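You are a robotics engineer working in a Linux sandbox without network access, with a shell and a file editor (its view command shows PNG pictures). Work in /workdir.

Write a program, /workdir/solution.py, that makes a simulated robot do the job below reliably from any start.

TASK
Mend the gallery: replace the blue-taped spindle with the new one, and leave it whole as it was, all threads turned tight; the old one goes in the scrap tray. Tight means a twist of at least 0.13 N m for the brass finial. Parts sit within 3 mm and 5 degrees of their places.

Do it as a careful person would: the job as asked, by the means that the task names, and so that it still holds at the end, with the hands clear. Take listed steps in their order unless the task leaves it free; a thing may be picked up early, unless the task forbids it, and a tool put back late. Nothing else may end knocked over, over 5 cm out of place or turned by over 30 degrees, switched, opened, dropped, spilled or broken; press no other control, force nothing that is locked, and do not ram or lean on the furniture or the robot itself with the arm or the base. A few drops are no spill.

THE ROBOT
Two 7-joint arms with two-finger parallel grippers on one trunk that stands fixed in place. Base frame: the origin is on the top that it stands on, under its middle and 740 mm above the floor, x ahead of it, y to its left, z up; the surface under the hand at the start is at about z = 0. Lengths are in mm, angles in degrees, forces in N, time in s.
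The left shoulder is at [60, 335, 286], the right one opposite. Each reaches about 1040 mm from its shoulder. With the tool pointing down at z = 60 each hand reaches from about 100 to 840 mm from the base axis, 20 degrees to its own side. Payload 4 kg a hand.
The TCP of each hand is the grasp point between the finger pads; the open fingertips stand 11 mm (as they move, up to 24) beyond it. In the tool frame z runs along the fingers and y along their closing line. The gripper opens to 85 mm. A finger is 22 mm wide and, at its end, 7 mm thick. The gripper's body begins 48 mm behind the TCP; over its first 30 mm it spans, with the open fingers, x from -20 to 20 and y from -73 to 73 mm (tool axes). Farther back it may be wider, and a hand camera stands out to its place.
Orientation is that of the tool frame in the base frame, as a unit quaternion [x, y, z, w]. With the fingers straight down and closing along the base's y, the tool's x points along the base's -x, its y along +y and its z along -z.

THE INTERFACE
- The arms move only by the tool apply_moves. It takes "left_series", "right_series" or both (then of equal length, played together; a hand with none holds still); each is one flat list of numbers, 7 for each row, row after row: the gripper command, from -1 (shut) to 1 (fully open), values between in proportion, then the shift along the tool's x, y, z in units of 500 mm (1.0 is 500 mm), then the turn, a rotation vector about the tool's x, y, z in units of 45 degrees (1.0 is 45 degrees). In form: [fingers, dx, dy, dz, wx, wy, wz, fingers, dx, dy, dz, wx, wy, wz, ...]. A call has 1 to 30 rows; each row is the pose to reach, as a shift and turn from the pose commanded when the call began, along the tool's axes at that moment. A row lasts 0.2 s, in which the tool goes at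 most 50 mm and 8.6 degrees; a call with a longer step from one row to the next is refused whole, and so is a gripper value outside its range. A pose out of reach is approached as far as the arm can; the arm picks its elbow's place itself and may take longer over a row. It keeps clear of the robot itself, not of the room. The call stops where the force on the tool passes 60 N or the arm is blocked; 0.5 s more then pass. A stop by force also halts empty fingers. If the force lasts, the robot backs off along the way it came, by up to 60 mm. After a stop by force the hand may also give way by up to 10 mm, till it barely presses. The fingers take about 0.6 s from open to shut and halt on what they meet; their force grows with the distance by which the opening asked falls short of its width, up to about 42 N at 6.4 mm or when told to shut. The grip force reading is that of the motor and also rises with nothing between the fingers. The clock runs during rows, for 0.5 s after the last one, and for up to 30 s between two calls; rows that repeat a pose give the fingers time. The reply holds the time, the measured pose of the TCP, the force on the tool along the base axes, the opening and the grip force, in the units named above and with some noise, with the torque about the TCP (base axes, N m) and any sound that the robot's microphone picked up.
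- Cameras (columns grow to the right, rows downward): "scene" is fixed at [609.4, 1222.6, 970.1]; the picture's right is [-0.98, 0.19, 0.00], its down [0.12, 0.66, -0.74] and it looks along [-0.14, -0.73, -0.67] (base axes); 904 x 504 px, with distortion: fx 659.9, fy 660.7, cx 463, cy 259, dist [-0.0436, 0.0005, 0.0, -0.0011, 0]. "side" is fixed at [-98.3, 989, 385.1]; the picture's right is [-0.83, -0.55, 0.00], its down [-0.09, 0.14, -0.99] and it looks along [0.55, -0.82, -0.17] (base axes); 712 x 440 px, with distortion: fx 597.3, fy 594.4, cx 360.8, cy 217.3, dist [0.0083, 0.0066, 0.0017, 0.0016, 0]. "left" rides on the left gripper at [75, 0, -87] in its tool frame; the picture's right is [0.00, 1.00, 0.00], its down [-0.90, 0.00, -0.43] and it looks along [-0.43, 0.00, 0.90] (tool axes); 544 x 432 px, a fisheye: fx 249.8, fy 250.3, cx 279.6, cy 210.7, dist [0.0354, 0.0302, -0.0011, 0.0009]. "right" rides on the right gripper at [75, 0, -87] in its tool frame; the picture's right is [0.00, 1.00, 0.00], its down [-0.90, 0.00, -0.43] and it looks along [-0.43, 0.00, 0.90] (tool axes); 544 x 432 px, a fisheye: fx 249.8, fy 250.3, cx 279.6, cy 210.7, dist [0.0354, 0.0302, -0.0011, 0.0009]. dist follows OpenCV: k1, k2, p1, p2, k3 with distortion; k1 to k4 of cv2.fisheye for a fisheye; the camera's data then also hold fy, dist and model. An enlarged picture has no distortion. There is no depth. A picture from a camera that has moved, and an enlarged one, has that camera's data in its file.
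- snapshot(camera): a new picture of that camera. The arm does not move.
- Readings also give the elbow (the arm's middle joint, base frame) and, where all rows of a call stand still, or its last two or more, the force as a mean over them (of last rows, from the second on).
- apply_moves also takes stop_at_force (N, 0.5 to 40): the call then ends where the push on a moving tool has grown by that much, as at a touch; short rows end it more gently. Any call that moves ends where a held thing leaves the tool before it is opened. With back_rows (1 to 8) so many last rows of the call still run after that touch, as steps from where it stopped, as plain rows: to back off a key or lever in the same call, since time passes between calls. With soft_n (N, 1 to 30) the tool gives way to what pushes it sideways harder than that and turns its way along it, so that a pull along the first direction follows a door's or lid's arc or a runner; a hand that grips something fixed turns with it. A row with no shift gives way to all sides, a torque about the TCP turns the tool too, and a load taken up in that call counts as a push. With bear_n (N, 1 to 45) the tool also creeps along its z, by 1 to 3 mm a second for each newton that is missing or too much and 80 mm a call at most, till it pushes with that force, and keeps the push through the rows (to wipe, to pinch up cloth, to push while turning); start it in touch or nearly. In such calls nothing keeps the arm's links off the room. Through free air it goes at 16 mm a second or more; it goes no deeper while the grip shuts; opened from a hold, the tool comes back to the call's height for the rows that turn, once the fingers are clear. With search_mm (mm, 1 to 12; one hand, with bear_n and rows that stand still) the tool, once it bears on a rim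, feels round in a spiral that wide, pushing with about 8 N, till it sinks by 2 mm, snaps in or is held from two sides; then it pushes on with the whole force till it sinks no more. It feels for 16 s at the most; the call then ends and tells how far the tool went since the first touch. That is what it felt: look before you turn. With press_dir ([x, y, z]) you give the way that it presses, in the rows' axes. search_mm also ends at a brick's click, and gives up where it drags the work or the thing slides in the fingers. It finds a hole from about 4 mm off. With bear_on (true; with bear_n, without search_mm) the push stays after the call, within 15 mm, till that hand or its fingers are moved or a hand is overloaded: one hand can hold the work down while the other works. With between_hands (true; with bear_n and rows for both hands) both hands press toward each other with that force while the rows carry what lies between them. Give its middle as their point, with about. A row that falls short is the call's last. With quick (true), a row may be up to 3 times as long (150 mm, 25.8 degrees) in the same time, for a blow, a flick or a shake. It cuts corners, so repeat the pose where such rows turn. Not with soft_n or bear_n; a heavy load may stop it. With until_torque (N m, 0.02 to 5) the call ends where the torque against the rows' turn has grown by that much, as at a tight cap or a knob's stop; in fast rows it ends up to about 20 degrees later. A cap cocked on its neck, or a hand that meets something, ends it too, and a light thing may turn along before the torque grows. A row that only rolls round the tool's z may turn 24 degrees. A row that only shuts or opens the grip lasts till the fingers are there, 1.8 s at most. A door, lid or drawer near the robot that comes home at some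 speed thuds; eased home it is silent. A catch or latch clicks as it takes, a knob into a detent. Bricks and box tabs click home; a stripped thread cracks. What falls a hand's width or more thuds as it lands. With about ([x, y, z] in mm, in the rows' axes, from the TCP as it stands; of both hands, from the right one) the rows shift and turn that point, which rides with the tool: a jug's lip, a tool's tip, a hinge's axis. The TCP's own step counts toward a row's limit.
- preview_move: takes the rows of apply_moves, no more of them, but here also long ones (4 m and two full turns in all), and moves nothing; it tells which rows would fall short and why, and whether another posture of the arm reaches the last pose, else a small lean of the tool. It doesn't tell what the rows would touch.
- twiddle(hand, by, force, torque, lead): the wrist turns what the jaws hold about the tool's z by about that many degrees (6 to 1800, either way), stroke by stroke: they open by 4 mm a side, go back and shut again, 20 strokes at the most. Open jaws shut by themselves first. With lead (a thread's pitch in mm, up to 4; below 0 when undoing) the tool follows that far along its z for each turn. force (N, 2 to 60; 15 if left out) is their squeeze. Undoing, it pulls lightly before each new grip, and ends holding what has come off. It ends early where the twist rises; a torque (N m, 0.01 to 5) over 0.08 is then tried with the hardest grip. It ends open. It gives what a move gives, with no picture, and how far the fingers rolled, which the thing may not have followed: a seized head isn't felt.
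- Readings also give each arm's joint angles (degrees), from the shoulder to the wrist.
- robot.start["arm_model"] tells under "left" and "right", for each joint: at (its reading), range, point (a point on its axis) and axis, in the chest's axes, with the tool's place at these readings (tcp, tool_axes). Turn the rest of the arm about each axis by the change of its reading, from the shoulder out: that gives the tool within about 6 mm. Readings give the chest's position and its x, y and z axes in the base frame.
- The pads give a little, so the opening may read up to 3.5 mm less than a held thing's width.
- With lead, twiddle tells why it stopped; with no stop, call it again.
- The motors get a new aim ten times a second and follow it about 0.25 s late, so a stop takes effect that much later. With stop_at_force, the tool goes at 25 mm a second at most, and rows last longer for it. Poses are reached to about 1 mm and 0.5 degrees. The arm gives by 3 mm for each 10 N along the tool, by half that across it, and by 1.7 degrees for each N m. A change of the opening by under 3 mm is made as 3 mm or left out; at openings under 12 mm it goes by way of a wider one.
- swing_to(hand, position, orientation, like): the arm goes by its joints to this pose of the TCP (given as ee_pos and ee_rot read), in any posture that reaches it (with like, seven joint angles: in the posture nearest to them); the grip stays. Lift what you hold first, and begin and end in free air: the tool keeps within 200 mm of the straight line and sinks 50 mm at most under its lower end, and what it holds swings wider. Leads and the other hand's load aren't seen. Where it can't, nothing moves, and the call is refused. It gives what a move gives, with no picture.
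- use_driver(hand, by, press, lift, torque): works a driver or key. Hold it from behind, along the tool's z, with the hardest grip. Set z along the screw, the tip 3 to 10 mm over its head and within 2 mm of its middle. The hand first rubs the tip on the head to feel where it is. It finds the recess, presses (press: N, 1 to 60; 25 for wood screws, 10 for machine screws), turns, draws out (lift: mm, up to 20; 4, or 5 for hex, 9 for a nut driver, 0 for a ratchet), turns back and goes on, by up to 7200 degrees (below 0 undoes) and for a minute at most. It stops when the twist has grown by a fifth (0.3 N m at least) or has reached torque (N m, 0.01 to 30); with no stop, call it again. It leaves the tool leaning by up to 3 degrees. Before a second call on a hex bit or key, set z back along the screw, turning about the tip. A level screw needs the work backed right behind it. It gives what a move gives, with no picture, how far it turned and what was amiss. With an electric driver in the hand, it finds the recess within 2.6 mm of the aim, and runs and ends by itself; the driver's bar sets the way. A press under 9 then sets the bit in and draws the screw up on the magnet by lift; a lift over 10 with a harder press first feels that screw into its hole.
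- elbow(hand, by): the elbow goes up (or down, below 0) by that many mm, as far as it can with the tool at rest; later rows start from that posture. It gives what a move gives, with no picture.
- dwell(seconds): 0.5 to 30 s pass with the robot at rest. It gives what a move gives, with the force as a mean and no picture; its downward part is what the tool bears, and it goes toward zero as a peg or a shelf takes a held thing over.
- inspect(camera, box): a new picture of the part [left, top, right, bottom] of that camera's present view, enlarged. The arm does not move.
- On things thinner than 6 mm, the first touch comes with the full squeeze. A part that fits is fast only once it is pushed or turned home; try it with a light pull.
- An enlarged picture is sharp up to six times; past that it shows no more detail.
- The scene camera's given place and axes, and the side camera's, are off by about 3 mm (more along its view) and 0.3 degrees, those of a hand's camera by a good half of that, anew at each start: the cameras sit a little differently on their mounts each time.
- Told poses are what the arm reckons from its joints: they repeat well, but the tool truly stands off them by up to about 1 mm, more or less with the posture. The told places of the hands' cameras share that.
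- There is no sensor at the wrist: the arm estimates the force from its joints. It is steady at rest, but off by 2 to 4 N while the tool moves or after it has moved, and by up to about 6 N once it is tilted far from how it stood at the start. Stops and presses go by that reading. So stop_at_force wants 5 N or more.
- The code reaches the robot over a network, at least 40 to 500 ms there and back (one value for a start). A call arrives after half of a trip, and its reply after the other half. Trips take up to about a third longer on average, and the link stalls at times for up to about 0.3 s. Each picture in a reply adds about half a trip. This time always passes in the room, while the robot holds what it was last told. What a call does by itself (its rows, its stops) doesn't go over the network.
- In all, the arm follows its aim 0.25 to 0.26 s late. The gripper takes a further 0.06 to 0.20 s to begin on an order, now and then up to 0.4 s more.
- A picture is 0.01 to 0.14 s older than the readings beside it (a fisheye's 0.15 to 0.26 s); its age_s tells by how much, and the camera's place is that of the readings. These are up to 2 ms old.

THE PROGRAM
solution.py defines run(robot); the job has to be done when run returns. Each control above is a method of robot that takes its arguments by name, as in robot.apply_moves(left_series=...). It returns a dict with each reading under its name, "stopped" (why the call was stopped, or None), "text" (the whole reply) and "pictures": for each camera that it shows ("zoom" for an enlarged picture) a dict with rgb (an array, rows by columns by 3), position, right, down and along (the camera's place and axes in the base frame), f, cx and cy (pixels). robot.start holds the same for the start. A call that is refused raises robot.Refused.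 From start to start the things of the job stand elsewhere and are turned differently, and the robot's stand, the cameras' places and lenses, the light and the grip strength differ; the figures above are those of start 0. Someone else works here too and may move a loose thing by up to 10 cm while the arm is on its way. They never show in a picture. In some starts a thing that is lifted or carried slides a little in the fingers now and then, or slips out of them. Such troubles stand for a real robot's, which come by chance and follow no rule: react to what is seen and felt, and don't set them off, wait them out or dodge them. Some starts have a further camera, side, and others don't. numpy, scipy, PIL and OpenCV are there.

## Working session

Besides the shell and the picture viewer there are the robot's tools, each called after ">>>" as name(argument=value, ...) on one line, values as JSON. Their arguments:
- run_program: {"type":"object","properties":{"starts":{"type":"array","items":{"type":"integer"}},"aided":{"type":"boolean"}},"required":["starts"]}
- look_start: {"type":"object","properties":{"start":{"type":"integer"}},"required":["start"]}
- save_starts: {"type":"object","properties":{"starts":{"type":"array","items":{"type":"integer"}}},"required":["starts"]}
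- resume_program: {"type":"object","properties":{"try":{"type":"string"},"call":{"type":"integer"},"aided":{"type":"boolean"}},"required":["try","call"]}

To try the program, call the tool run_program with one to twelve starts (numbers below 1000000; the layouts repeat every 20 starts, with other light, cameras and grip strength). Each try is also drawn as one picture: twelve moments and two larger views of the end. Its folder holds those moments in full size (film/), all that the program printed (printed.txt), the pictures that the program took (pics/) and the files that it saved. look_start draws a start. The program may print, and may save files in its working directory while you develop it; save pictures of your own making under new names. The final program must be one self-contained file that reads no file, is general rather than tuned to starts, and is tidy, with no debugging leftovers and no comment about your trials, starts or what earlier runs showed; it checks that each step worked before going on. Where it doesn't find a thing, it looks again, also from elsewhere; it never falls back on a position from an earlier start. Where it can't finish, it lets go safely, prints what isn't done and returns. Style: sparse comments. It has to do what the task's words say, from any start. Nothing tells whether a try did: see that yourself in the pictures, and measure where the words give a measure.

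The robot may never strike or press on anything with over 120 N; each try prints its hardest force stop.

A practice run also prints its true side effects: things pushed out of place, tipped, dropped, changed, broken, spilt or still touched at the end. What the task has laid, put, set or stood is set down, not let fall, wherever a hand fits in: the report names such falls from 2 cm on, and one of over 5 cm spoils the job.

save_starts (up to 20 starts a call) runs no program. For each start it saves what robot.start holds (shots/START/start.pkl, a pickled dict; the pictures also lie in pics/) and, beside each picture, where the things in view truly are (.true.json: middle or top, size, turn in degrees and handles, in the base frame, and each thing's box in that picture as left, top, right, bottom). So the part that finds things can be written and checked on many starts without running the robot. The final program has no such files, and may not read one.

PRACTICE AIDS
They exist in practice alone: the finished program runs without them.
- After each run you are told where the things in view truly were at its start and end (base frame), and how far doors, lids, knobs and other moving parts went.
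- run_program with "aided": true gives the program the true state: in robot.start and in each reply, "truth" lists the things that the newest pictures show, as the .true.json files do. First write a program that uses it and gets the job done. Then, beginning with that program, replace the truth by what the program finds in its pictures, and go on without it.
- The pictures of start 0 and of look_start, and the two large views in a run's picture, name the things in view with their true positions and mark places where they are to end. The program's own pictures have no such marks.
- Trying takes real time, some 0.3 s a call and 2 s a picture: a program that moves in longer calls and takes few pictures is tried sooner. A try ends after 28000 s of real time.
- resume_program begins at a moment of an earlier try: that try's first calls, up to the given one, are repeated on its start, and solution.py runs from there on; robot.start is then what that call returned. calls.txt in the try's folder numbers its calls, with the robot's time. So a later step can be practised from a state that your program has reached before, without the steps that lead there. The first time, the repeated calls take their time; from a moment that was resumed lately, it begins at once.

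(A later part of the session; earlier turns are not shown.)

View /workdir/pics/scenes0.png

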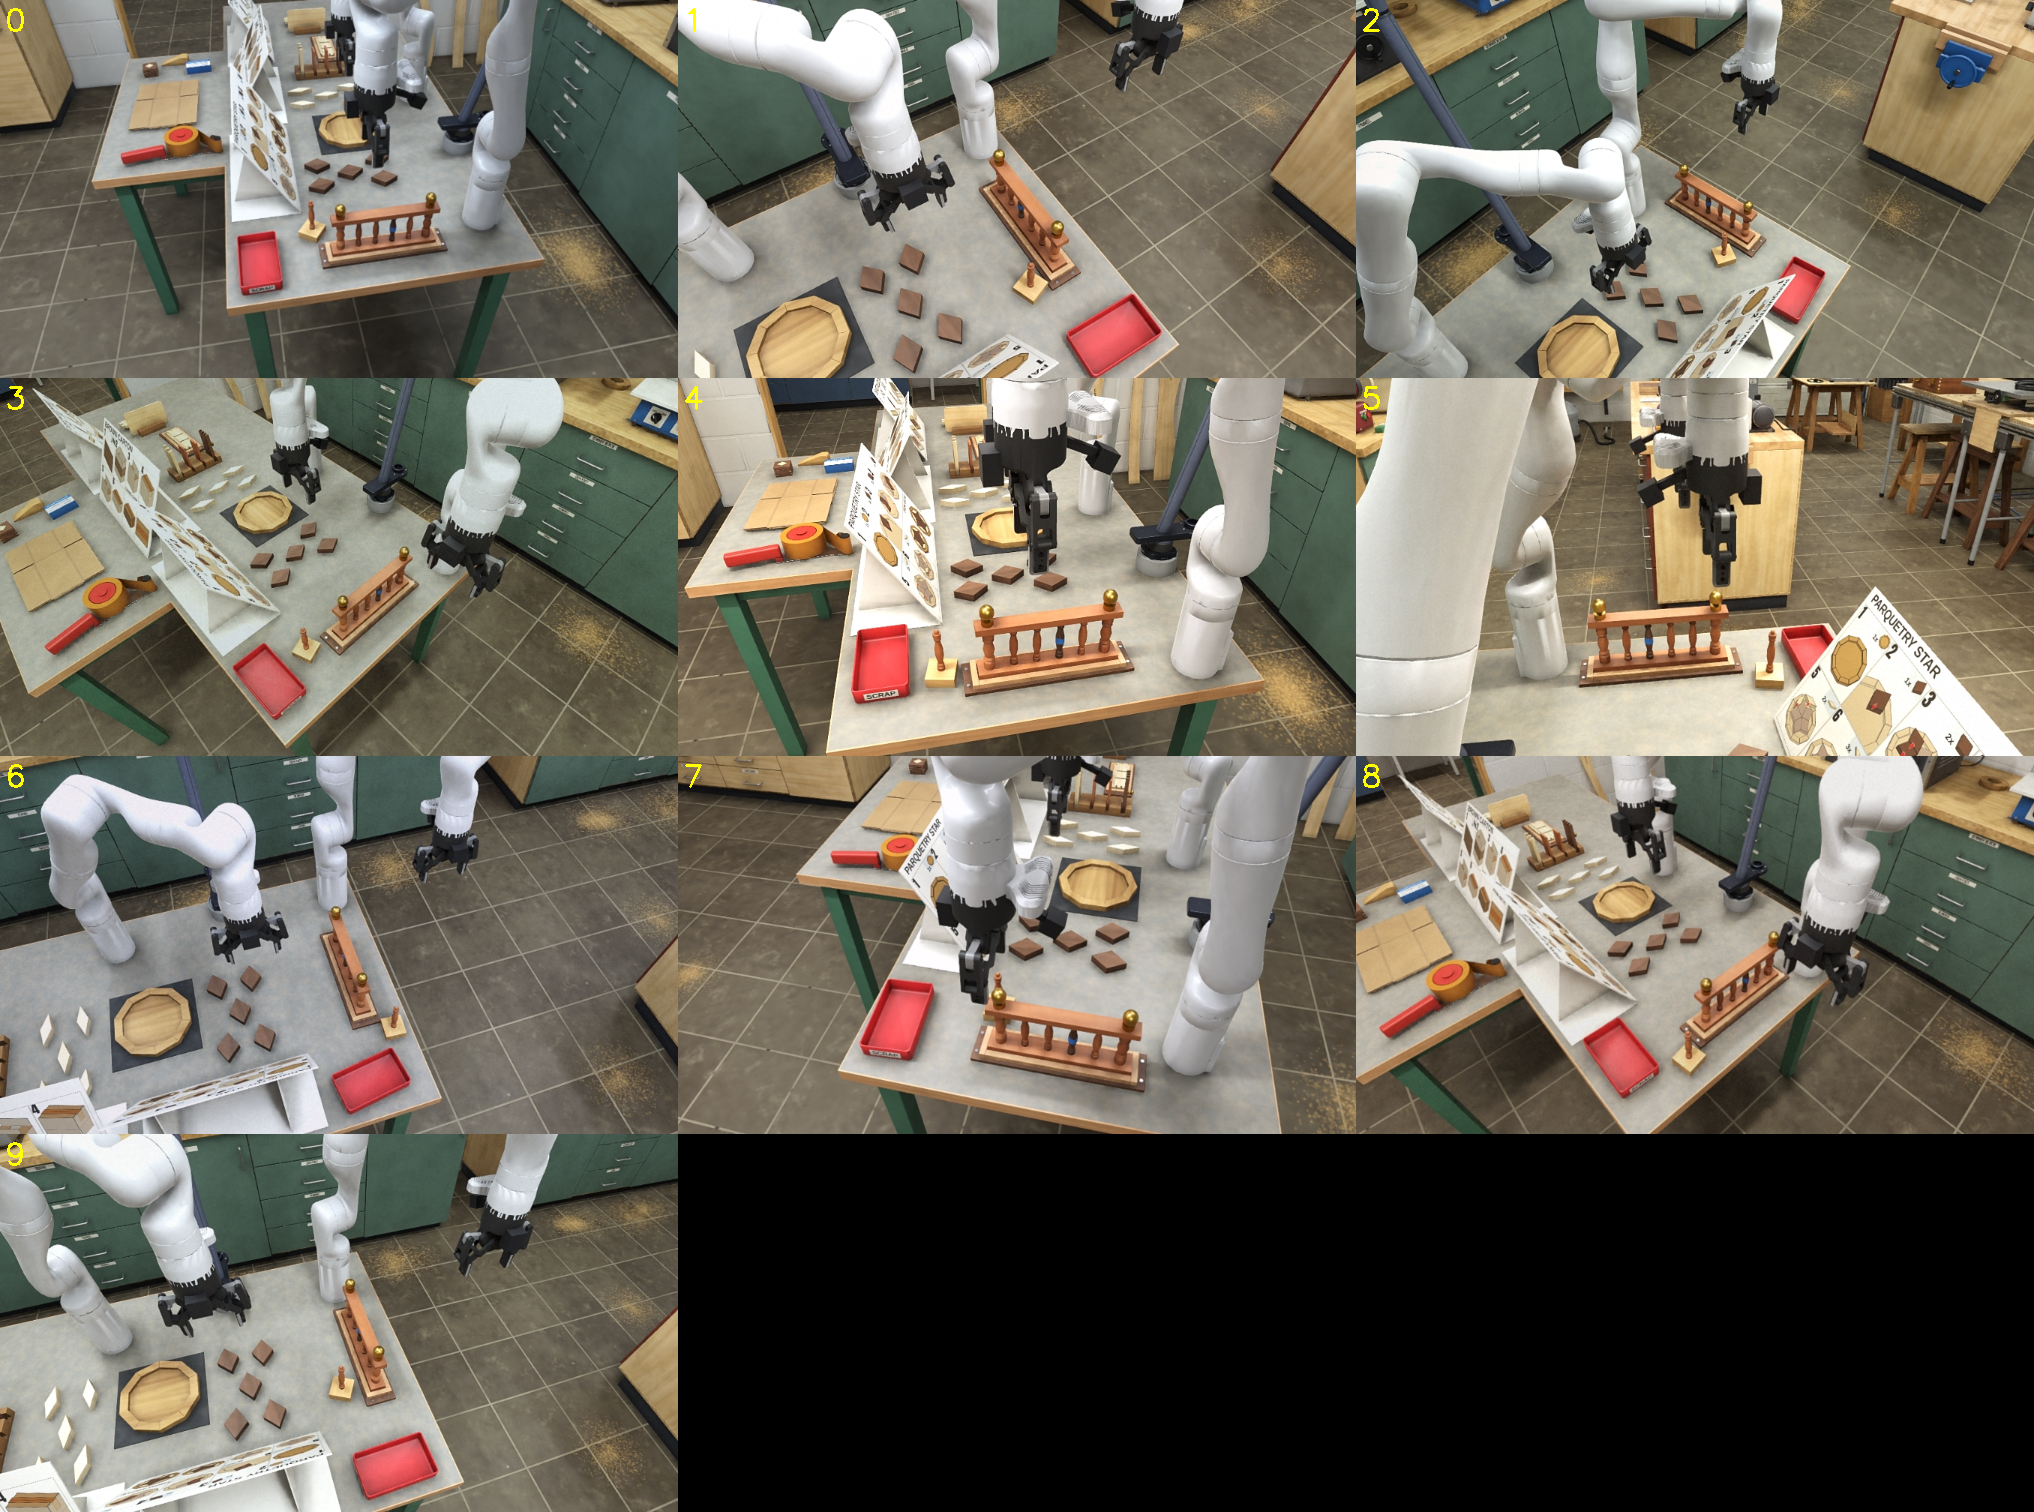

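View /workdir/pics/scenes10.png

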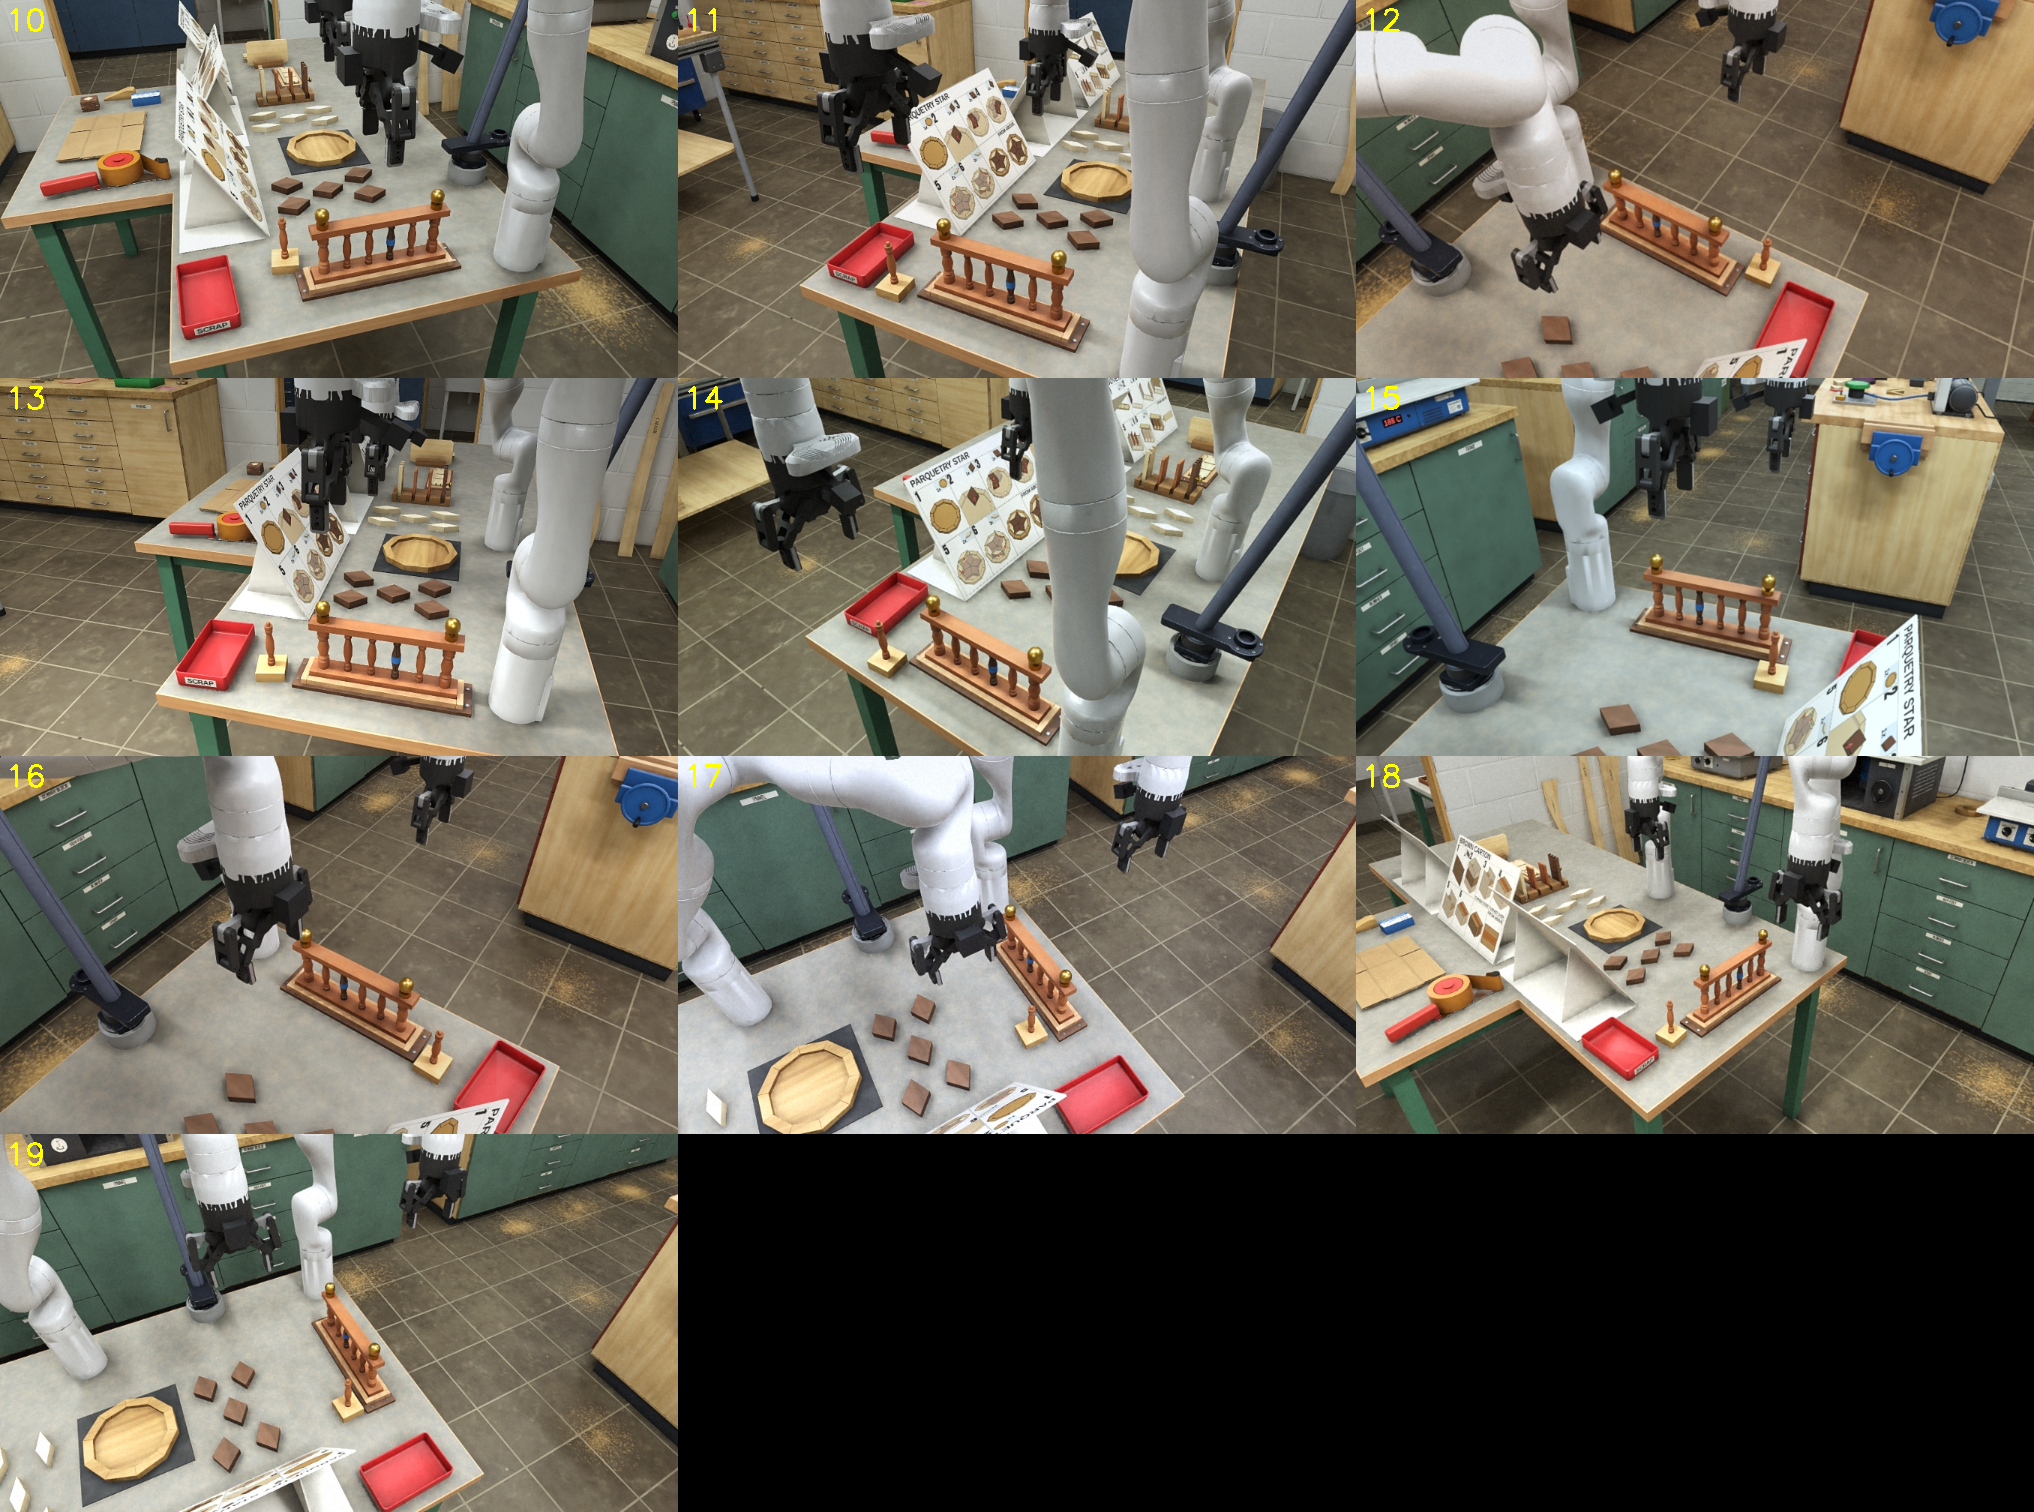

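```bash
cd /workdir; cat > lib0.py <<'E'
import numpy as np, cv2, math, pickle
from scipy.spatial.transform import Rotation as Rot
DOWN=np.diag([-1.,1.,-1.])
def rz(d): return Rot.from_euler('z',d,degrees=True).as_matrix()
def ry(d): return Rot.from_euler('y',d,degrees=True).as_matrix()
def rx(d): return Rot.from_euler('x',d,degrees=True).as_matrix()
class Arm:
    def __init__(s,robot,hand):
        s.robot=robot; s.hand=hand; s.r=robot.start; s.g=1.0
    @property
    def p(s): return np.array(s.r[s.hand+'_ee_pos'],float)
    @property
    def R(s): return Rot.from_quat(s.r[s.hand+'_ee_rot']).as_matrix()
    def show(s,tag=''):
        h=s.hand;r=s.r
        print(tag,'t',r['t'],'p',r[h+'_ee_pos'],'rpy',np.round(Rot.from_matrix(s.R@DOWN.T).as_euler('xyz',degrees=True),1),'F',r[h+'_force'],'M',r[h+'_moment'],'w',r[h+'_width'],'gf',r[h+'_grasp_force'],'q',r[h+'_joint angles'],'stop',r['stopped'])
    def go(s,p=None,R=None,g=None,step=40,turn=8,hold=0,**kw):
        p0,R0=s.p,s.R
        p=p0 if p is None else np.array(p,float); R=R0 if R is None else R
        if g is not None: s.g=g
        while True:
            p0,R0=s.p,s.R
            d=R0.T@(p-p0); w=Rot.from_matrix(R0.T@R).as_rotvec(degrees=True)
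            n=max(1,math.ceil(np.linalg.norm(d)/step),math.ceil(np.linalg.norm(w)/turn))
            m=min(n,30-hold); rows=[]
            for i in list(range(1,m+1))+[m]*hold: rows+=[s.g,*(d*i/n/500),*(w*i/n/45)]
            s.r=s.robot.apply_moves(**{s.hand+'_series':[float(v) for v in rows]},**kw)
            if m==n or s.r['stopped']: return s.r
    def grip(s,g,n=3):
        s.g=g
        s.r=s.robot.apply_moves(**{s.hand+'_series':[g,0,0,0,0,0,0]*n}); return s.r
def width(w): return w/42.5-1
def things(r,name): return [t for t in r['truth'] if t['name']==name]
E
cat > body.py <<'E'
def run(robot):
    L=Arm(robot,'left')
    print(robot.start['truth'])
    robot.inspect(camera='side',box=[215,255,465,440])
    robot.inspect(camera='side',box=[370,280,450,360])
    L.go([350,390,330],DOWN); L.show()
    print(L.r['text'], list(L.r['pictures']))
    robot.snapshot(camera='left')
    L.go([480,390,230],DOWN); L.show()
    robot.snapshot(camera='left')
    L.go([350,450,230],rz(-90)@DOWN); L.show()
    robot.snapshot(camera='left')
    L.go([350,330,230],rz(-90)@DOWN); L.show()
    L.go([350,330,230],rz(90)@DOWN); L.show()
    robot.snapshot(camera='left')
E
cat lib0.py body.py > solution.py
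```

```text
(no output)
```

>>> run_program(starts=[0], aided=true)

```text
start 0: the program ran to its end; ended at 19 s after 11 calls; force stops 0; side effects: none; picture: runs/002_start0/film.png
truly, at the start (base frame, mm): spindle middle [416.0, 390.0, 76.0], turned -180.0 degrees; spindle middle [372.0, 390.0, 76.0], turned -180.0 degrees; spindle middle [522.0, 302.0, 67.0], turned 144.0 degrees; spindle middle [284.0, 390.0, 76.0], turned -180.0 degrees; top rail middle [350.0, 390.0, 128.0], turned 180.0 degrees; brass finial middle [462.0, 390.0, 155.0], turned -180.0 degrees; brass finial middle [238.0, 390.0, 155.0], turned -180.0 degrees; blue-taped spindle middle [328.0, 390.0, 76.0], turned -180.0 degrees; scrap tray top [668.0, 390.0, 4.0], turned -179.0 degrees; broad diamond middle [375.0, 78.0, 10.0], turned -86.0 degrees; broad diamond middle [470.0, 30.0, 10.0], turned -99.0 degrees; broad diamond middle [280.0, 30.0, 10.0], turned -82.0 degrees; broad diamond middle [470.0, 125.0, 10.0], turned -83.0 degrees; parquetry leaflet middle [639.0, 10.0, 133.0], turned -90.0 degrees; broad diamond middle [280.0, 125.0, 10.0], turned -96.0 degrees; ten-sided frame middle [335.0, -150.0, 12.0], turned -90.0 degrees
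truly, at the end (base frame, mm): spindle middle [416.0, 390.0, 76.0], turned -180.0 degrees; spindle middle [372.0, 390.0, 76.0], turned -180.0 degrees; spindle middle [522.0, 302.0, 67.0], turned 144.0 degrees; spindle middle [284.0, 390.0, 76.0], turned -180.0 degrees; top rail middle [350.0, 390.0, 128.0], turned 180.0 degrees; brass finial middle [462.0, 390.0, 155.0], turned -180.0 degrees; brass finial middle [238.0, 390.0, 155.0], turned -180.0 degrees; blue-taped spindle middle [328.0, 390.0, 76.0], turned -180.0 degrees; scrap tray top [668.0, 390.0, 4.0], turned -179.0 degrees; gallery base middle [350.0, 390.0, 77.0], turned -180.0 degrees; spindle block middle [522.0, 302.0, 11.0], turned 144.0 degrees; broad diamond middle [280.0, 125.0, 10.0], turned -96.0 degrees; broad diamond middle [470.0, 125.0, 10.0], turned -83.0 degrees; broad diamond middle [375.0, 78.0, 10.0], turned -86.0 degrees; broad diamond middle [470.0, 30.0, 10.0], turned -99.0 degrees; broad diamond middle [280.0, 30.0, 10.0], turned -82.0 degrees
 'centre': [375.0, 78.0, 10.0], 'size': [58.0, 80.0, 20.0], 'yaw': -86.0, 'tilt': 0, 'foot_top_z': [0.0, 20.0]}, {'name': 'broad diamond', 'centre': [470.0, 30.0, 10.0], 'size': [58.0, 80.0, 20.0], 'yaw': -99.0, 'tilt': 0, 'foot_top_z': [0.0, 20.0]}, {'name': 'broad diamond', 'centre': [280.0, 30.0, 10.0], 'size': [58.0, 80.0, 20.0], 'yaw': -82.0, 'tilt': 0, 'foot_top_z': [0.0, 20.0]}, {'name': 'broad diamond', 'centre': [470.0, 125.0, 10.0], 'size': [58.0, 80.0, 20.0], 'yaw': -83.0, 'tilt': 0, 'foot_top_z': [0.0, 20.0]}, {'name': 'parquetry leaflet', 'centre': [639.0, 10.0, 133.0], 'size': [420.0, 193.0, 265.0], 'yaw': -90.0, 'tilt': 0, 'foot_top_z': [0.0, 265.0]}, {'name': 'broad diamond', 'centre': [280.0, 125.0, 10.0], 'size': [58.0, 80.0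, 20.0], 'yaw': -96.0, 'tilt': 0, 'foot_top_z': [0.0, 20.0]}, {'name': 'ten-sided frame', 'centre': [335.0, -150.0, 12.0], 'size': [196.0, 206.0, 18.0], 'yaw': -90.0, 'tilt': 0, 'foot_top_z': [3.0, 21.0]}]
 t 2.7 p [350.1, 389.6, 329.8] rpy [ 0.1 -0.1 -0.1] F [-0.3, -0.3, 0.8] M [-0.11, -0.06, 0.05] w 85.3 gf 0.1 q [7.5, -2.2, 18.6, 104.4, 0.8, 77.6, -169.0] stop None
t: 2.7
left_ee_pos: [350.1, 389.6, 329.8]
left_ee_rot: [0.001, 1.0, 0.001, 0.001]
left_force: [-0.3, -0.3, 0.8]
left_moment: [-0.11, -0.06, 0.05]
left_width: 85.3
left_grasp_force: 0.1
left_joint angles: [7.5, -2.2, 18.6, 104.4, 0.8, 77.6, -169.0]
left_elbow: [46.1, 338.0, 706.1]
right_ee_pos: [376.5, 5.3, 332.2]
right_ee_rot: [0.001, 1.0, 0.001, 0.0]
right_force: [0.0, 0.0, 0.0]
right_moment: [-0.01, 0.0, 0.0]
right_width: 85.3
right_grasp_force: 0.1
right_joint angles: [47.6, 20.6, 1.7, 76.3, -0.6, 83.0, 133.9]
right_elbow: [163.9, -224.0, 679.9]
left joints allow a turn about the tool's z of: [340.0, 0.0]
chest position: [-0.0, -0.1, 285.9]
chest axes: [[1.0, 0.0, 0.0], [0.0, 1.0, 0.0], [0.0, 0.0, 1.0]] []
 t 5.3 p [479.7, 390.6, 229.5] rpy [0.1 0.1 0. ] F [0.4, 0.1, 1.4] M [-0.13, 0.03, -0.18] w 85.3 gf 0.1 q [5.4, 20.3, 18.8, 97.4, -7.1, 63.6, -164.6] stop None
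 t 9.0 p [350.1, 449.8, 230.3] rpy [  0.2  -0.6 -89.9] F [0.9, -1.3, -0.5] M [0.09, 0.07, -0.08] w 85.3 gf 0.1 q [-14.2, 6.1, 10.1, 115.5, -2.0, 58.5, -64.9] stop None
 t 11.7 p [350.4, 330.6, 228.9] rpy [ -0.2   0.2 -90.2] F [-1.3, 0.3, 0.4] M [-0.32, -0.15, -0.01] w 85.3 gf 0.0 q [0.0, 3.5, 0.2, 118.7, 0.2, 58.1, -89.8] stop None
 t 17.9 p [349.9, 329.2, 230.2] rpy [ 0.2 -0.  90.2] F [0.4, -0.5, -0.2] M [-0.12, 0.15, -0.08] w 85.3 gf 0.0 q [-7.5, 3.4, -7.8, 118.5, 0.5, 58.2, 89.3] stop None
```

```bash
cd /workdir; ls runs/002_start0 runs/002_start0/pics; cat runs/002_start0/calls.txt; cat runs/002_start0/pics/001*.json; grep -o "{'name': 'gallery base[^}]*}" -r runs/002_start0/printed.txt; grep -ho '{"name": "gallery base[^}]*}' shots/1/pics/*.true.json
```

```text
runs/002_start0:
calls.txt
film
film.png
pics
printed.txt
solution.py

runs/002_start0/pics:
000_left.json
000_left.png
000_right.json
000_right.png
000_scene.json
000_scene.png
000_side.json
000_side.png
001_zoom.json
001_zoom.png
002_zoom.json
002_zoom.png
004_left.json
004_left.png
007_left.json
007_left.png
009_left.json
009_left.png
014_left.json
014_left.png
1 0.2 s inspect
2 0.7 s inspect
3 2.7 s apply_moves
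4 3.0 s snapshot
5 5.3 s apply_moves
6 5.6 s snapshot
7 9.0 s apply_moves
8 9.4 s snapshot
9 11.7 s apply_moves
10 17.9 s apply_moves
11 18.3 s snapshot
{"position": [-98.3, 989.0, 385.1], "right": [-0.8325, -0.5541, 0.0], "down": [-0.0924, 0.1389, -0.986], "along": [0.5463, -0.8208, -0.1668], "f": 1427.3, "cx": 405.9, "cy": -90.5, "age_s": 0.076}{"name": "gallery base", "centre": [350.0, 290.0, 77.0], "size": [270.0, 40.0, 135.0], "yaw": -180.0, "tilt": 0, "foot_top_z": [9.0, 144.0], "box": [99, 54, 179, 218]}
{"name": "gallery base", "centre": [350.0, 290.0, 77.0], "size": [270.0, 40.0, 135.0], "yaw": -180.0, "tilt": 0, "foot_top_z": [9.0, 144.0], "box": [387, 41, 490, 239]}
{"name": "gallery base", "centre": [350.0, 290.0, 77.0], "size": [270.0, 40.0, 135.0], "yaw": -180.0, "tilt": 0, "foot_top_z": [9.0, 144.0], "box": [416, 228, 519, 365]}
{"name": "gallery base", "centre": [350.0, 290.0, 77.0], "size": [270.0, 40.0, 135.0], "yaw": -180.0, "tilt": 0, "foot_top_z": [9.0, 144.0], "box": [320, 212, 431, 301]}
```

View /workdir/runs/002_start0/pics/001_zoom.png

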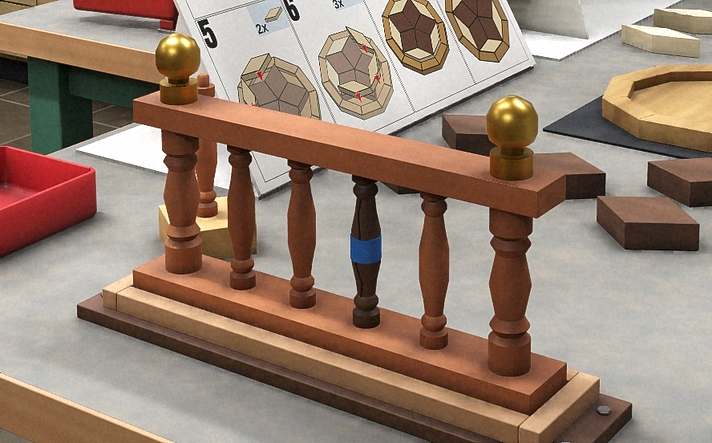

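```bash
cd /workdir; cat > mont.py <<'E'
import sys,cv2,numpy as np
def mont(files,out,cols=2,w=None):
    ims=[cv2.imread(f) if isinstance(f,str) else f for f in files]
    w=w or max(i.shape[1] for i in ims)
    ims=[cv2.resize(i,(w,round(i.shape[0]*w/i.shape[1])),interpolation=cv2.INTER_AREA) for i in ims]
    h=max(i.shape[0] for i in ims)
    ims=[cv2.copyMakeBorder(i,0,h-i.shape[0],0,0,0) for i in ims]
    while len(ims)%cols: ims.append(ims[0]*0)
    cv2.imwrite(out,np.vstack([np.hstack(ims[r:r+cols]) for r in range(0,len(ims),cols)]))
if __name__=='__main__':
    mont(sys.argv[4:],sys.argv[1],int(sys.argv[2]),int(sys.argv[3]))
E
python3 mont.py pics/m.png 2 544 runs/002_start0/pics/0{04,07,09,14}_left.png
```

```text
(no output)
```

View /workdir/pics/m.png

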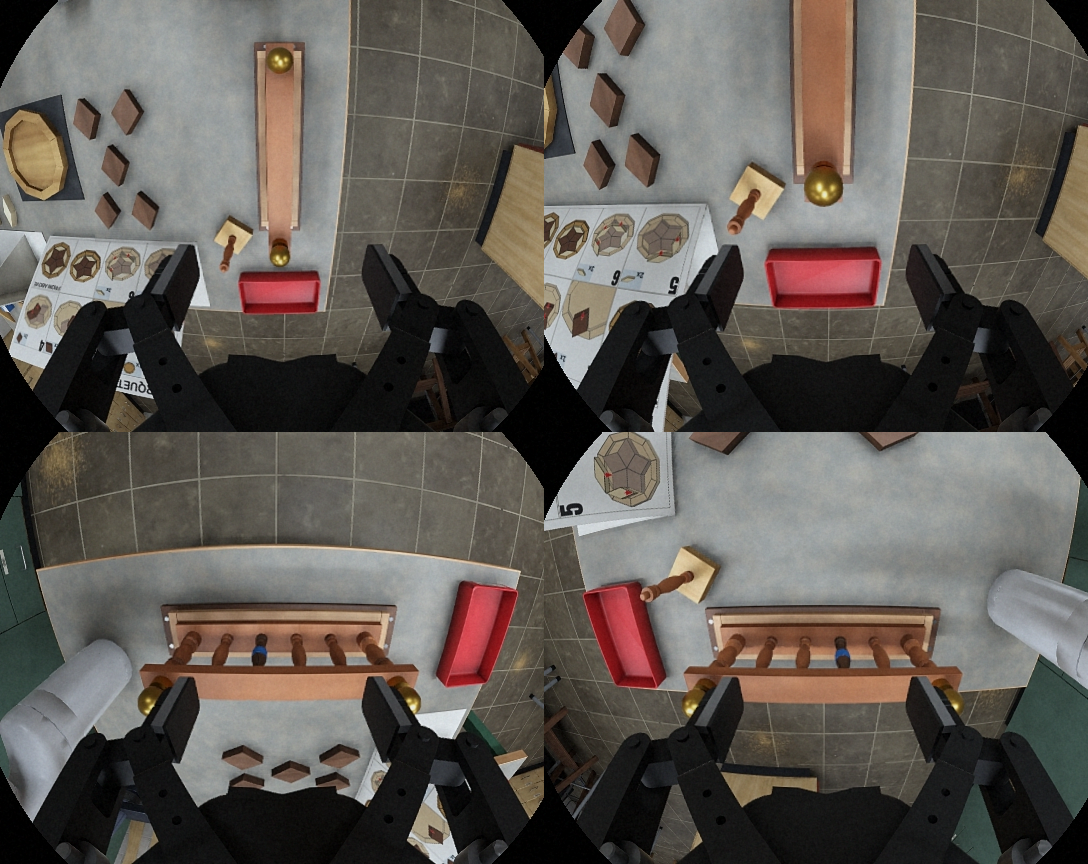

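```bash
cd /workdir; cat > body.py <<'E'
def tr(robot,names=('finial',),cam='side'):
    r=robot.snapshot(camera=cam)
    for t in r['truth']:
        if any(n in t['name'] for n in names): print('   T',t['name'],t.get('centre'),t['yaw'],t.get('tilt'),t.get('foot_top_z'))
def extra(r):
    print('   X',[l for l in r['text'].split('\n') if not l.startswith(('left_','right_','chest','t:'))], [k for k in r if not k.startswith(('left_','right_','chest'))])
def run(robot):
    L=Arm(robot,'left')
    R=rz(-90)@DOWN
    L.go([462,390,230],R,g=width(50)); L.show()
    L.go([462,390,160],R,step=15); L.show()
    L.go([462,390,160],R); L.show()
    robot.snapshot(camera='left')
    robot.inspect(camera='side',box=[215,215,335,315])
    for i in range(8):
        L.r=robot.twiddle(hand='left',by=-360,lead=-1.5,force=25); L.show('tw'); extra(L.r)
        tr(robot)
        if L.r['left_width']<28: break
    robot.inspect(camera='side',box=[215,215,335,315])
    L.go(L.p+[0,0,40],step=10); L.show()
    tr(robot)
    robot.inspect(camera='side',box=[215,215,335,315])
    robot.snapshot(camera='left')
E
cat lib0.py body.py > solution.py
```

```text
(no output)
```

>>> run_program(starts=[0], aided=true)

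```text
start 0: the program ran to its end; ended at 346 s after 26 calls; force stops 0; side effects: none; picture: runs/003_start0/film.png
truly, at the start (base frame, mm): spindle middle [416.0, 390.0, 76.0], turned -180.0 degrees; spindle middle [372.0, 390.0, 76.0], turned -180.0 degrees; spindle middle [522.0, 302.0, 67.0], turned 144.0 degrees; spindle middle [284.0, 390.0, 76.0], turned -180.0 degrees; top rail middle [350.0, 390.0, 128.0], turned 180.0 degrees; brass finial middle [462.0, 390.0, 155.0], turned -180.0 degrees; brass finial middle [238.0, 390.0, 155.0], turned -180.0 degrees; blue-taped spindle middle [328.0, 390.0, 76.0], turned -180.0 degrees; scrap tray top [668.0, 390.0, 4.0], turned -179.0 degrees; broad diamond middle [375.0, 78.0, 10.0], turned -86.0 degrees; broad diamond middle [470.0, 30.0, 10.0], turned -99.0 degrees; broad diamond middle [280.0, 30.0, 10.0], turned -82.0 degrees; broad diamond middle [470.0, 125.0, 10.0], turned -83.0 degrees; parquetry leaflet middle [639.0, 10.0, 133.0], turned -90.0 degrees; broad diamond middle [280.0, 125.0, 10.0], turned -96.0 degrees; ten-sided frame middle [335.0, -150.0, 12.0], turned -90.0 degrees
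truly, at the end (base frame, mm): spindle middle [417.0, 390.0, 76.0], turned -180.0 degrees; spindle middle [373.0, 390.0, 76.0], turned -180.0 degrees; spindle middle [522.0, 302.0, 67.0], turned 144.0 degrees; spindle middle [285.0, 389.0, 76.0], turned -179.0 degrees; top rail middle [350.0, 390.0, 128.0], turned -180.0 degrees; brass finial middle [462.0, 391.0, 161.0], turned -69.0 degrees; brass finial middle [238.0, 389.0, 155.0], turned -180.0 degrees; blue-taped spindle middle [329.0, 390.0, 76.0], turned -179.0 degrees; scrap tray top [668.0, 390.0, 4.0], turned -179.0 degrees; gallery base middle [350.0, 390.0, 77.0], turned -180.0 degrees; spindle block middle [522.0, 302.0, 11.0], turned 144.0 degrees; scrap tray middle [668.0, 390.0, 18.0], turned -179.0 degrees; broad diamond middle [375.0, 78.0, 10.0], turned -86.0 degrees; broad diamond middle [470.0, 125.0, 10.0], turned -83.0 degrees; broad diamond middle [470.0, 30.0, 10.0], turned -99.0 degrees; broad diamond middle [280.0, 30.0, 10.0], turned -82.0 degrees
ingers rolled: -360.0', 'strokes: 4'] ['stopped', 'text', 't', 'fingers rolled', 'strokes', 'truth', 'pictures']
   T brass finial [462.0, 390.0, 159.0] 176.0 0 [139.0, 179.0]
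   T brass finial [238.0, 391.0, 155.0] 180.0 0 [135.0, 175.0]
tw t 215.4 p [461.6, 388.9, 168.3] rpy [ -0.    1.1 -90.6] F [-0.6, -0.1, 0.4] M [-0.21, -0.07, -0.07] w 38.1 gf 0.1 q [16.1, 24.2, 32.4, 107.3, -14.6, 52.5, -66.4] stop None
   X ['fingers rolled: -360.0', 'strokes: 4'] ['stopped', 'text', 't', 'fingers rolled', 'strokes', 'truth', 'pictures']
   T brass finial [462.0, 389.0, 160.0] 173.0 0 [140.0, 180.0]
   T brass finial [238.0, 391.0, 155.0] 180.0 0 [135.0, 175.0]
tw t 256.9 p [461.8, 388.6, 169.2] rpy [ -0.7   1.3 -90.7] F [-0.2, -0.2, 0.7] M [-0.16, 0.0, -0.17] w 38.1 gf 0.1 q [16.2, 24.5, 32.6, 106.6, -14.3, 53.6, -66.7] stop None
   X ['fingers rolled: -360.0', 'strokes: 4'] ['stopped', 'text', 't', 'fingers rolled', 'strokes', 'truth', 'pictures']
   T brass finial [462.0, 389.0, 161.0] 170.0 0 [141.0, 181.0]
   T brass finial [238.0, 391.0, 155.0] 180.0 0 [135.0, 175.0]
tw t 295.7 p [462.0, 387.6, 170.4] rpy [  -1.     1.  -121.1] F [0.7, -1.3, 1.0] M [0.12, -0.02, -0.03] w 38.1 gf 0.1 q [11.6, 23.4, 25.7, 106.6, -10.7, 52.7, -40.2] stop it turns too hard, or the strokes slip, at about 0.51 N m
   X ['fingers rolled: -120.0', 'strokes: 5', 'stopped: it turns too hard, or the strokes slip, at about 0.51 N m'] ['stopped', 'text', 't', 'fingers rolled', 'strokes', 'truth', 'pictures']
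   T brass finial [463.0, 391.0, 161.0] -70.0 0 [141.0, 181.0]
   T brass finial [239.0, 389.0, 155.0] -180.0 0 [135.0, 175.0]
tw t 341.1 p [462.0, 389.9, 170.9] rpy [-1.000e-01  7.000e-01 -1.189e+02] F [-0.9, -0.6, 0.0] M [-0.04, -0.24, -0.13] w 38.1 gf 0.1 q [9.6, 22.8, 23.9, 107.0, -10.6, 52.0, -41.9] stop it turns too hard, or the strokes slip, at about 0.51 N m
   X ['fingers rolled: -163.0', 'strokes: 6', 'stopped: it turns too hard, or the strokes slip, at about 0.51 N m'] ['stopped', 'text', 't', 'fingers rolled', 'strokes', 'truth', 'pictures']
   T brass finial [462.0, 391.0, 161.0] -69.0 0 [141.0, 181.0]
   T brass finial [238.0, 389.0, 155.0] -180.0 0 [135.0, 175.0]
 t 343.9 p [462.4, 390.3, 211.9] rpy [-1.000e-01  9.000e-01 -1.189e+02] F [-0.1, -1.1, -0.5] M [0.08, 0.0, -0.33] w 50.0 gf 0.1 q [10.5, 19.4, 24.7, 103.1, -8.5, 58.9, -43.7] stop None
   T brass finial [462.0, 391.0, 161.0] -69.0 0 [141.0, 181.0]
   T brass finial [238.0, 389.0, 155.0] -180.0 0 [135.0, 175.0]
```

```bash
cd /workdir; cat runs/003_start0/printed.txt | cut -c1-250 | head -32; ls runs/003_start0/pics | grep png; python3 mont.py pics/m.png 3 500 $(ls runs/003_start0/pics/*zoom.png) $(ls runs/003_start0/pics/*left.png | tail -2)
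```

```text
 t 3.1 p [462.4, 389.9, 230.2] rpy [  0.   -0.2 -90. ] F [-0.5, 0.4, 1.4] M [-0.13, -0.16, -0.11] w 50.5 gf 0.1 q [-1.9, 17.7, 9.0, 100.2, -3.3, 62.4, -78.0] stop None
 t 5.1 p [461.8, 390.5, 159.9] rpy [ -0.1   0.1 -90. ] F [0.4, 0.2, 1.6] M [-0.12, -0.06, -0.07] w 50.5 gf 0.1 q [-2.1, 23.2, 8.8, 107.1, -4.4, 50.1, -77.0] stop None
 t 6.2 p [461.9, 390.2, 159.7] rpy [ -0.1   0.2 -89.8] F [0.8, 0.2, 1.5] M [-0.14, 0.09, -0.07] w 50.5 gf 0.1 q [-1.9, 23.2, 8.9, 107.2, -4.2, 49.9, -77.2] stop None
tw t 48.4 p [462.2, 389.9, 161.0] rpy [  0.4   0.1 -90.2] F [-0.7, 0.0, 0.1] M [-0.28, -0.17, 0.0] w 38.1 gf 0.1 q [11.7, 24.1, 27.7, 108.0, -14.2, 50.8, -66.9] stop None
   X ['fingers rolled: -360.0', 'strokes: 4'] ['stopped', 'text', 't', 'fingers rolled', 'strokes', 'truth', 'pictures']
   T brass finial [462.0, 390.0, 156.0] 178.0 0 [136.0, 176.0]
   T brass finial [238.0, 390.0, 155.0] 180.0 0 [135.0, 175.0]
tw t 89.9 p [462.6, 389.1, 162.1] rpy [  0.6   0.5 -90.2] F [-1.0, -0.2, 0.6] M [-0.22, -0.08, -0.07] w 38.1 gf 0.0 q [12.6, 24.0, 28.4, 108.1, -14.1, 50.6, -67.3] stop None
   X ['fingers rolled: -360.0', 'strokes: 4'] ['stopped', 'text', 't', 'fingers rolled', 'strokes', 'truth', 'pictures']
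   T brass finial [462.0, 389.0, 157.0] 178.0 0 [137.0, 177.0]
   T brass finial [238.0, 390.0, 155.0] 180.0 0 [135.0, 175.0]
tw t 131.5 p [462.3, 388.9, 164.1] rpy [  0.6   0.6 -90.3] F [-0.3, -0.8, 0.3] M [-0.11, -0.23, -0.04] w 38.1 gf 0.0 q [15.0, 24.2, 31.5, 108.1, -15.3, 51.2, -65.9] stop None
   X ['fingers rolled: -360.0', 'strokes: 4'] ['stopped', 'text', 't', 'fingers rolled', 'strokes', 'truth', 'pictures']
   T brass finial [462.0, 389.0, 158.0] 177.0 0 [138.0, 178.0]
   T brass finial [238.0, 390.0, 155.0] 180.0 0 [135.0, 175.0]
tw t 173.6 p [462.3, 389.7, 166.0] rpy [  0.2   1.1 -90.3] F [0.2, -0.9, -1.3] M [0.0, 0.02, -0.02] w 38.1 gf 0.1 q [15.4, 24.2, 31.7, 107.6, -14.6, 51.8, -66.7] stop None
   X ['fingers rolled: -360.0', 'strokes: 4'] ['stopped', 'text', 't', 'fingers rolled', 'strokes', 'truth', 'pictures']
   T brass finial [462.0, 390.0, 159.0] 176.0 0 [139.0, 179.0]
   T brass finial [238.0, 391.0, 155.0] 180.0 0 [135.0, 175.0]
tw t 215.4 p [461.6, 388.9, 168.3] rpy [ -0.    1.1 -90.6] F [-0.6, -0.1, 0.4] M [-0.21, -0.07, -0.07] w 38.1 gf 0.1 q [16.1, 24.2, 32.4, 107.3, -14.6, 52.5, -66.4] stop None
   X ['fingers rolled: -360.0', 'strokes: 4'] ['stopped', 'text', 't', 'fingers rolled', 'strokes', 'truth', 'pictures']
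   T brass finial [462.0, 389.0, 160.0] 173.0 0 [140.0, 180.0]
   T brass finial [238.0, 391.0, 155.0] 180.0 0 [135.0, 175.0]
tw t 256.9 p [461.8, 388.6, 169.2] rpy [ -0.7   1.3 -90.7] F [-0.2, -0.2, 0.7] M [-0.16, 0.0, -0.17] w 38.1 gf 0.1 q [16.2, 24.5, 32.6, 106.6, -14.3, 53.6, -66.7] stop None
   X ['fingers rolled: -360.0', 'strokes: 4'] ['stopped', 'text', 't', 'fingers rolled', 'strokes', 'truth', 'pictures']
   T brass finial [462.0, 389.0, 161.0] 170.0 0 [141.0, 181.0]
   T brass finial [238.0, 391.0, 155.0] 180.0 0 [135.0, 175.0]
tw t 295.7 p [462.0, 387.6, 170.4] rpy [  -1.     1.  -121.1] F [0.7, -1.3, 1.0] M [0.12, -0.02, -0.03] w 38.1 gf 0.1 q [11.6, 23.4, 25.7, 106.6, -10.7, 52.7, -40.2] stop it turns too hard, or the strokes slip, at about 0.51 N m
   X ['fingers rolled: -120.0', 'strokes: 5', 'stopped: it turns too hard, or the strokes slip, at about 0.51 N m'] ['stopped', 'text', 't', 'fingers rolled', 'strokes', 'truth', 'pictures']
   T brass finial [463.0, 391.0, 161.0] -70.0 0 [141.0, 181.0]
   T brass finial [239.0, 389.0, 155.0] -180.0 0 [135.0, 175.0]
tw t 341.1 p [462.0, 389.9, 170.9] rpy [-1.000e-01  7.000e-01 -1.189e+02] F [-0.9, -0.6, 0.0] M [-0.04, -0.24, -0.13] w 38.1 gf 0.1 q [9.6, 22.8, 23.9, 107.0, -10.6, 52.0, -41.9] stop it turns too hard, or the strokes slip, at about 0.51 N m
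000_left.png
000_right.png
000_scene.png
000_side.png
005_left.png
006_zoom.png
009_side.png
012_side.png
015_side.png
018_side.png
021_side.png
024_side.png
027_side.png
030_side.png
031_zoom.png
033_side.png
034_zoom.png
035_left.png
```

View /workdir/pics/m.png

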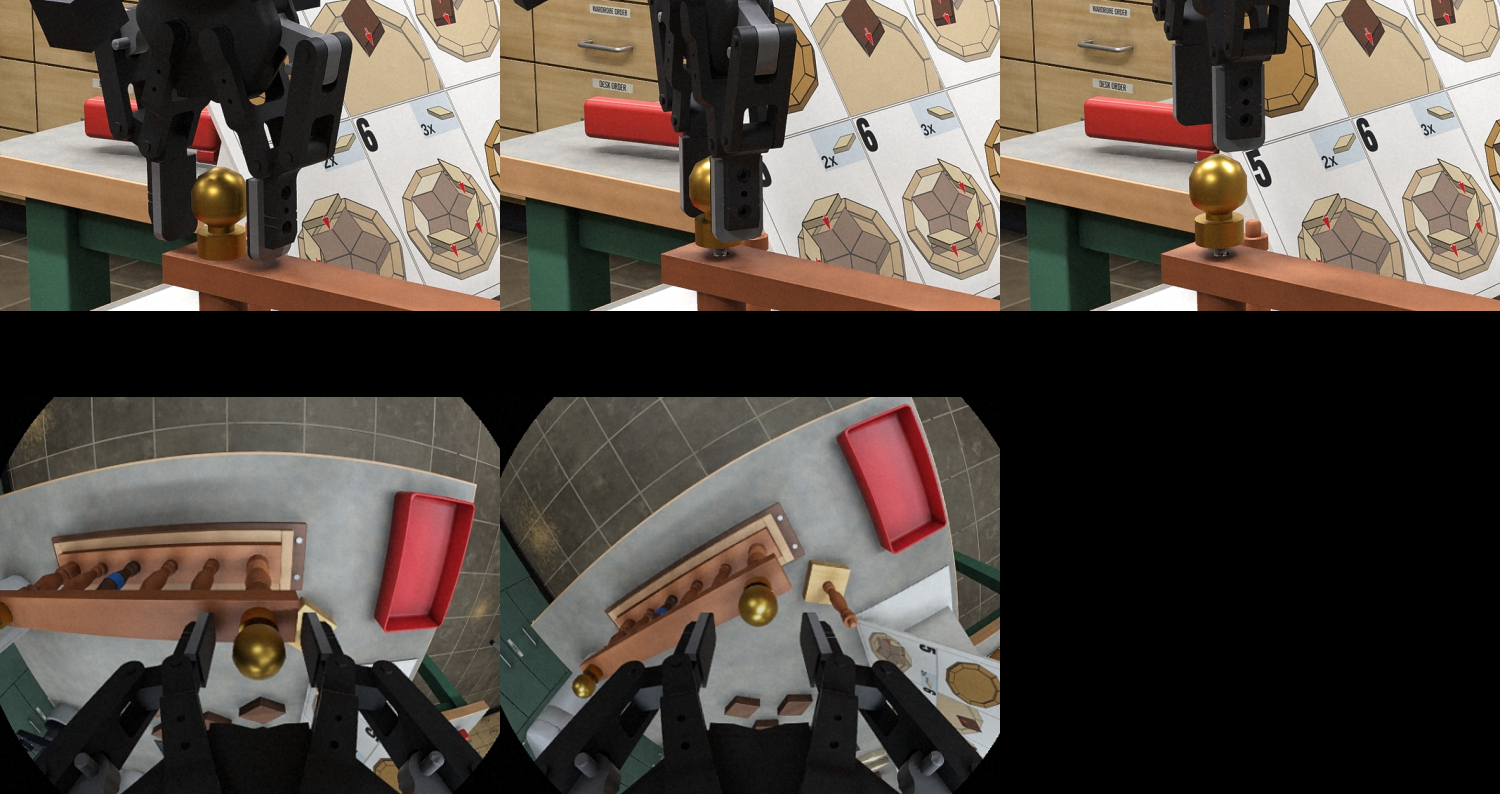

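```bash
cd /workdir; cat runs/003_start0/calls.txt | tail -16; cat > body.py <<'E'
def tr(robot,names=('finial',),cam='side'):
    r=robot.snapshot(camera=cam)
    for t in r['truth']:
        if any(n in t['name'] for n in names): print('   T',t['name'],t.get('centre'),t['yaw'],t.get('tilt'),t.get('foot_top_z'))
def extra(r):
    print('   X',[l for l in r['text'].split('\n') if not l.startswith(('left_','right_','chest','t:'))])
def run(robot):
    L=Arm(robot,'left')
    R=rz(-90)@DOWN
    L.go([462,390.5,168],R,g=width(50),step=15); L.show()
    L.go([462,390.5,168],R); L.show()
    L.grip(width(22),4); L.show('grip')
    for i in range(6):
        L.go(L.p+[0,0,2],hold=2); L.show('pull'); extra(L.r); tr(robot)
        if L.r['left_force'][2]<-15: break
    robot.inspect(camera='side',box=[215,215,335,315])
E
cat lib0.py body.py > solution.py
```

```text
11 131.9 s snapshot
12 173.6 s twiddle
13 174.0 s snapshot
14 215.4 s twiddle
15 215.8 s snapshot
16 256.9 s twiddle
17 257.2 s snapshot
18 295.7 s twiddle
19 296.0 s snapshot
20 341.1 s twiddle
21 341.5 s snapshot
22 342.0 s inspect
23 343.9 s apply_moves
24 344.2 s snapshot
25 344.7 s inspect
26 345.2 s snapshot
```

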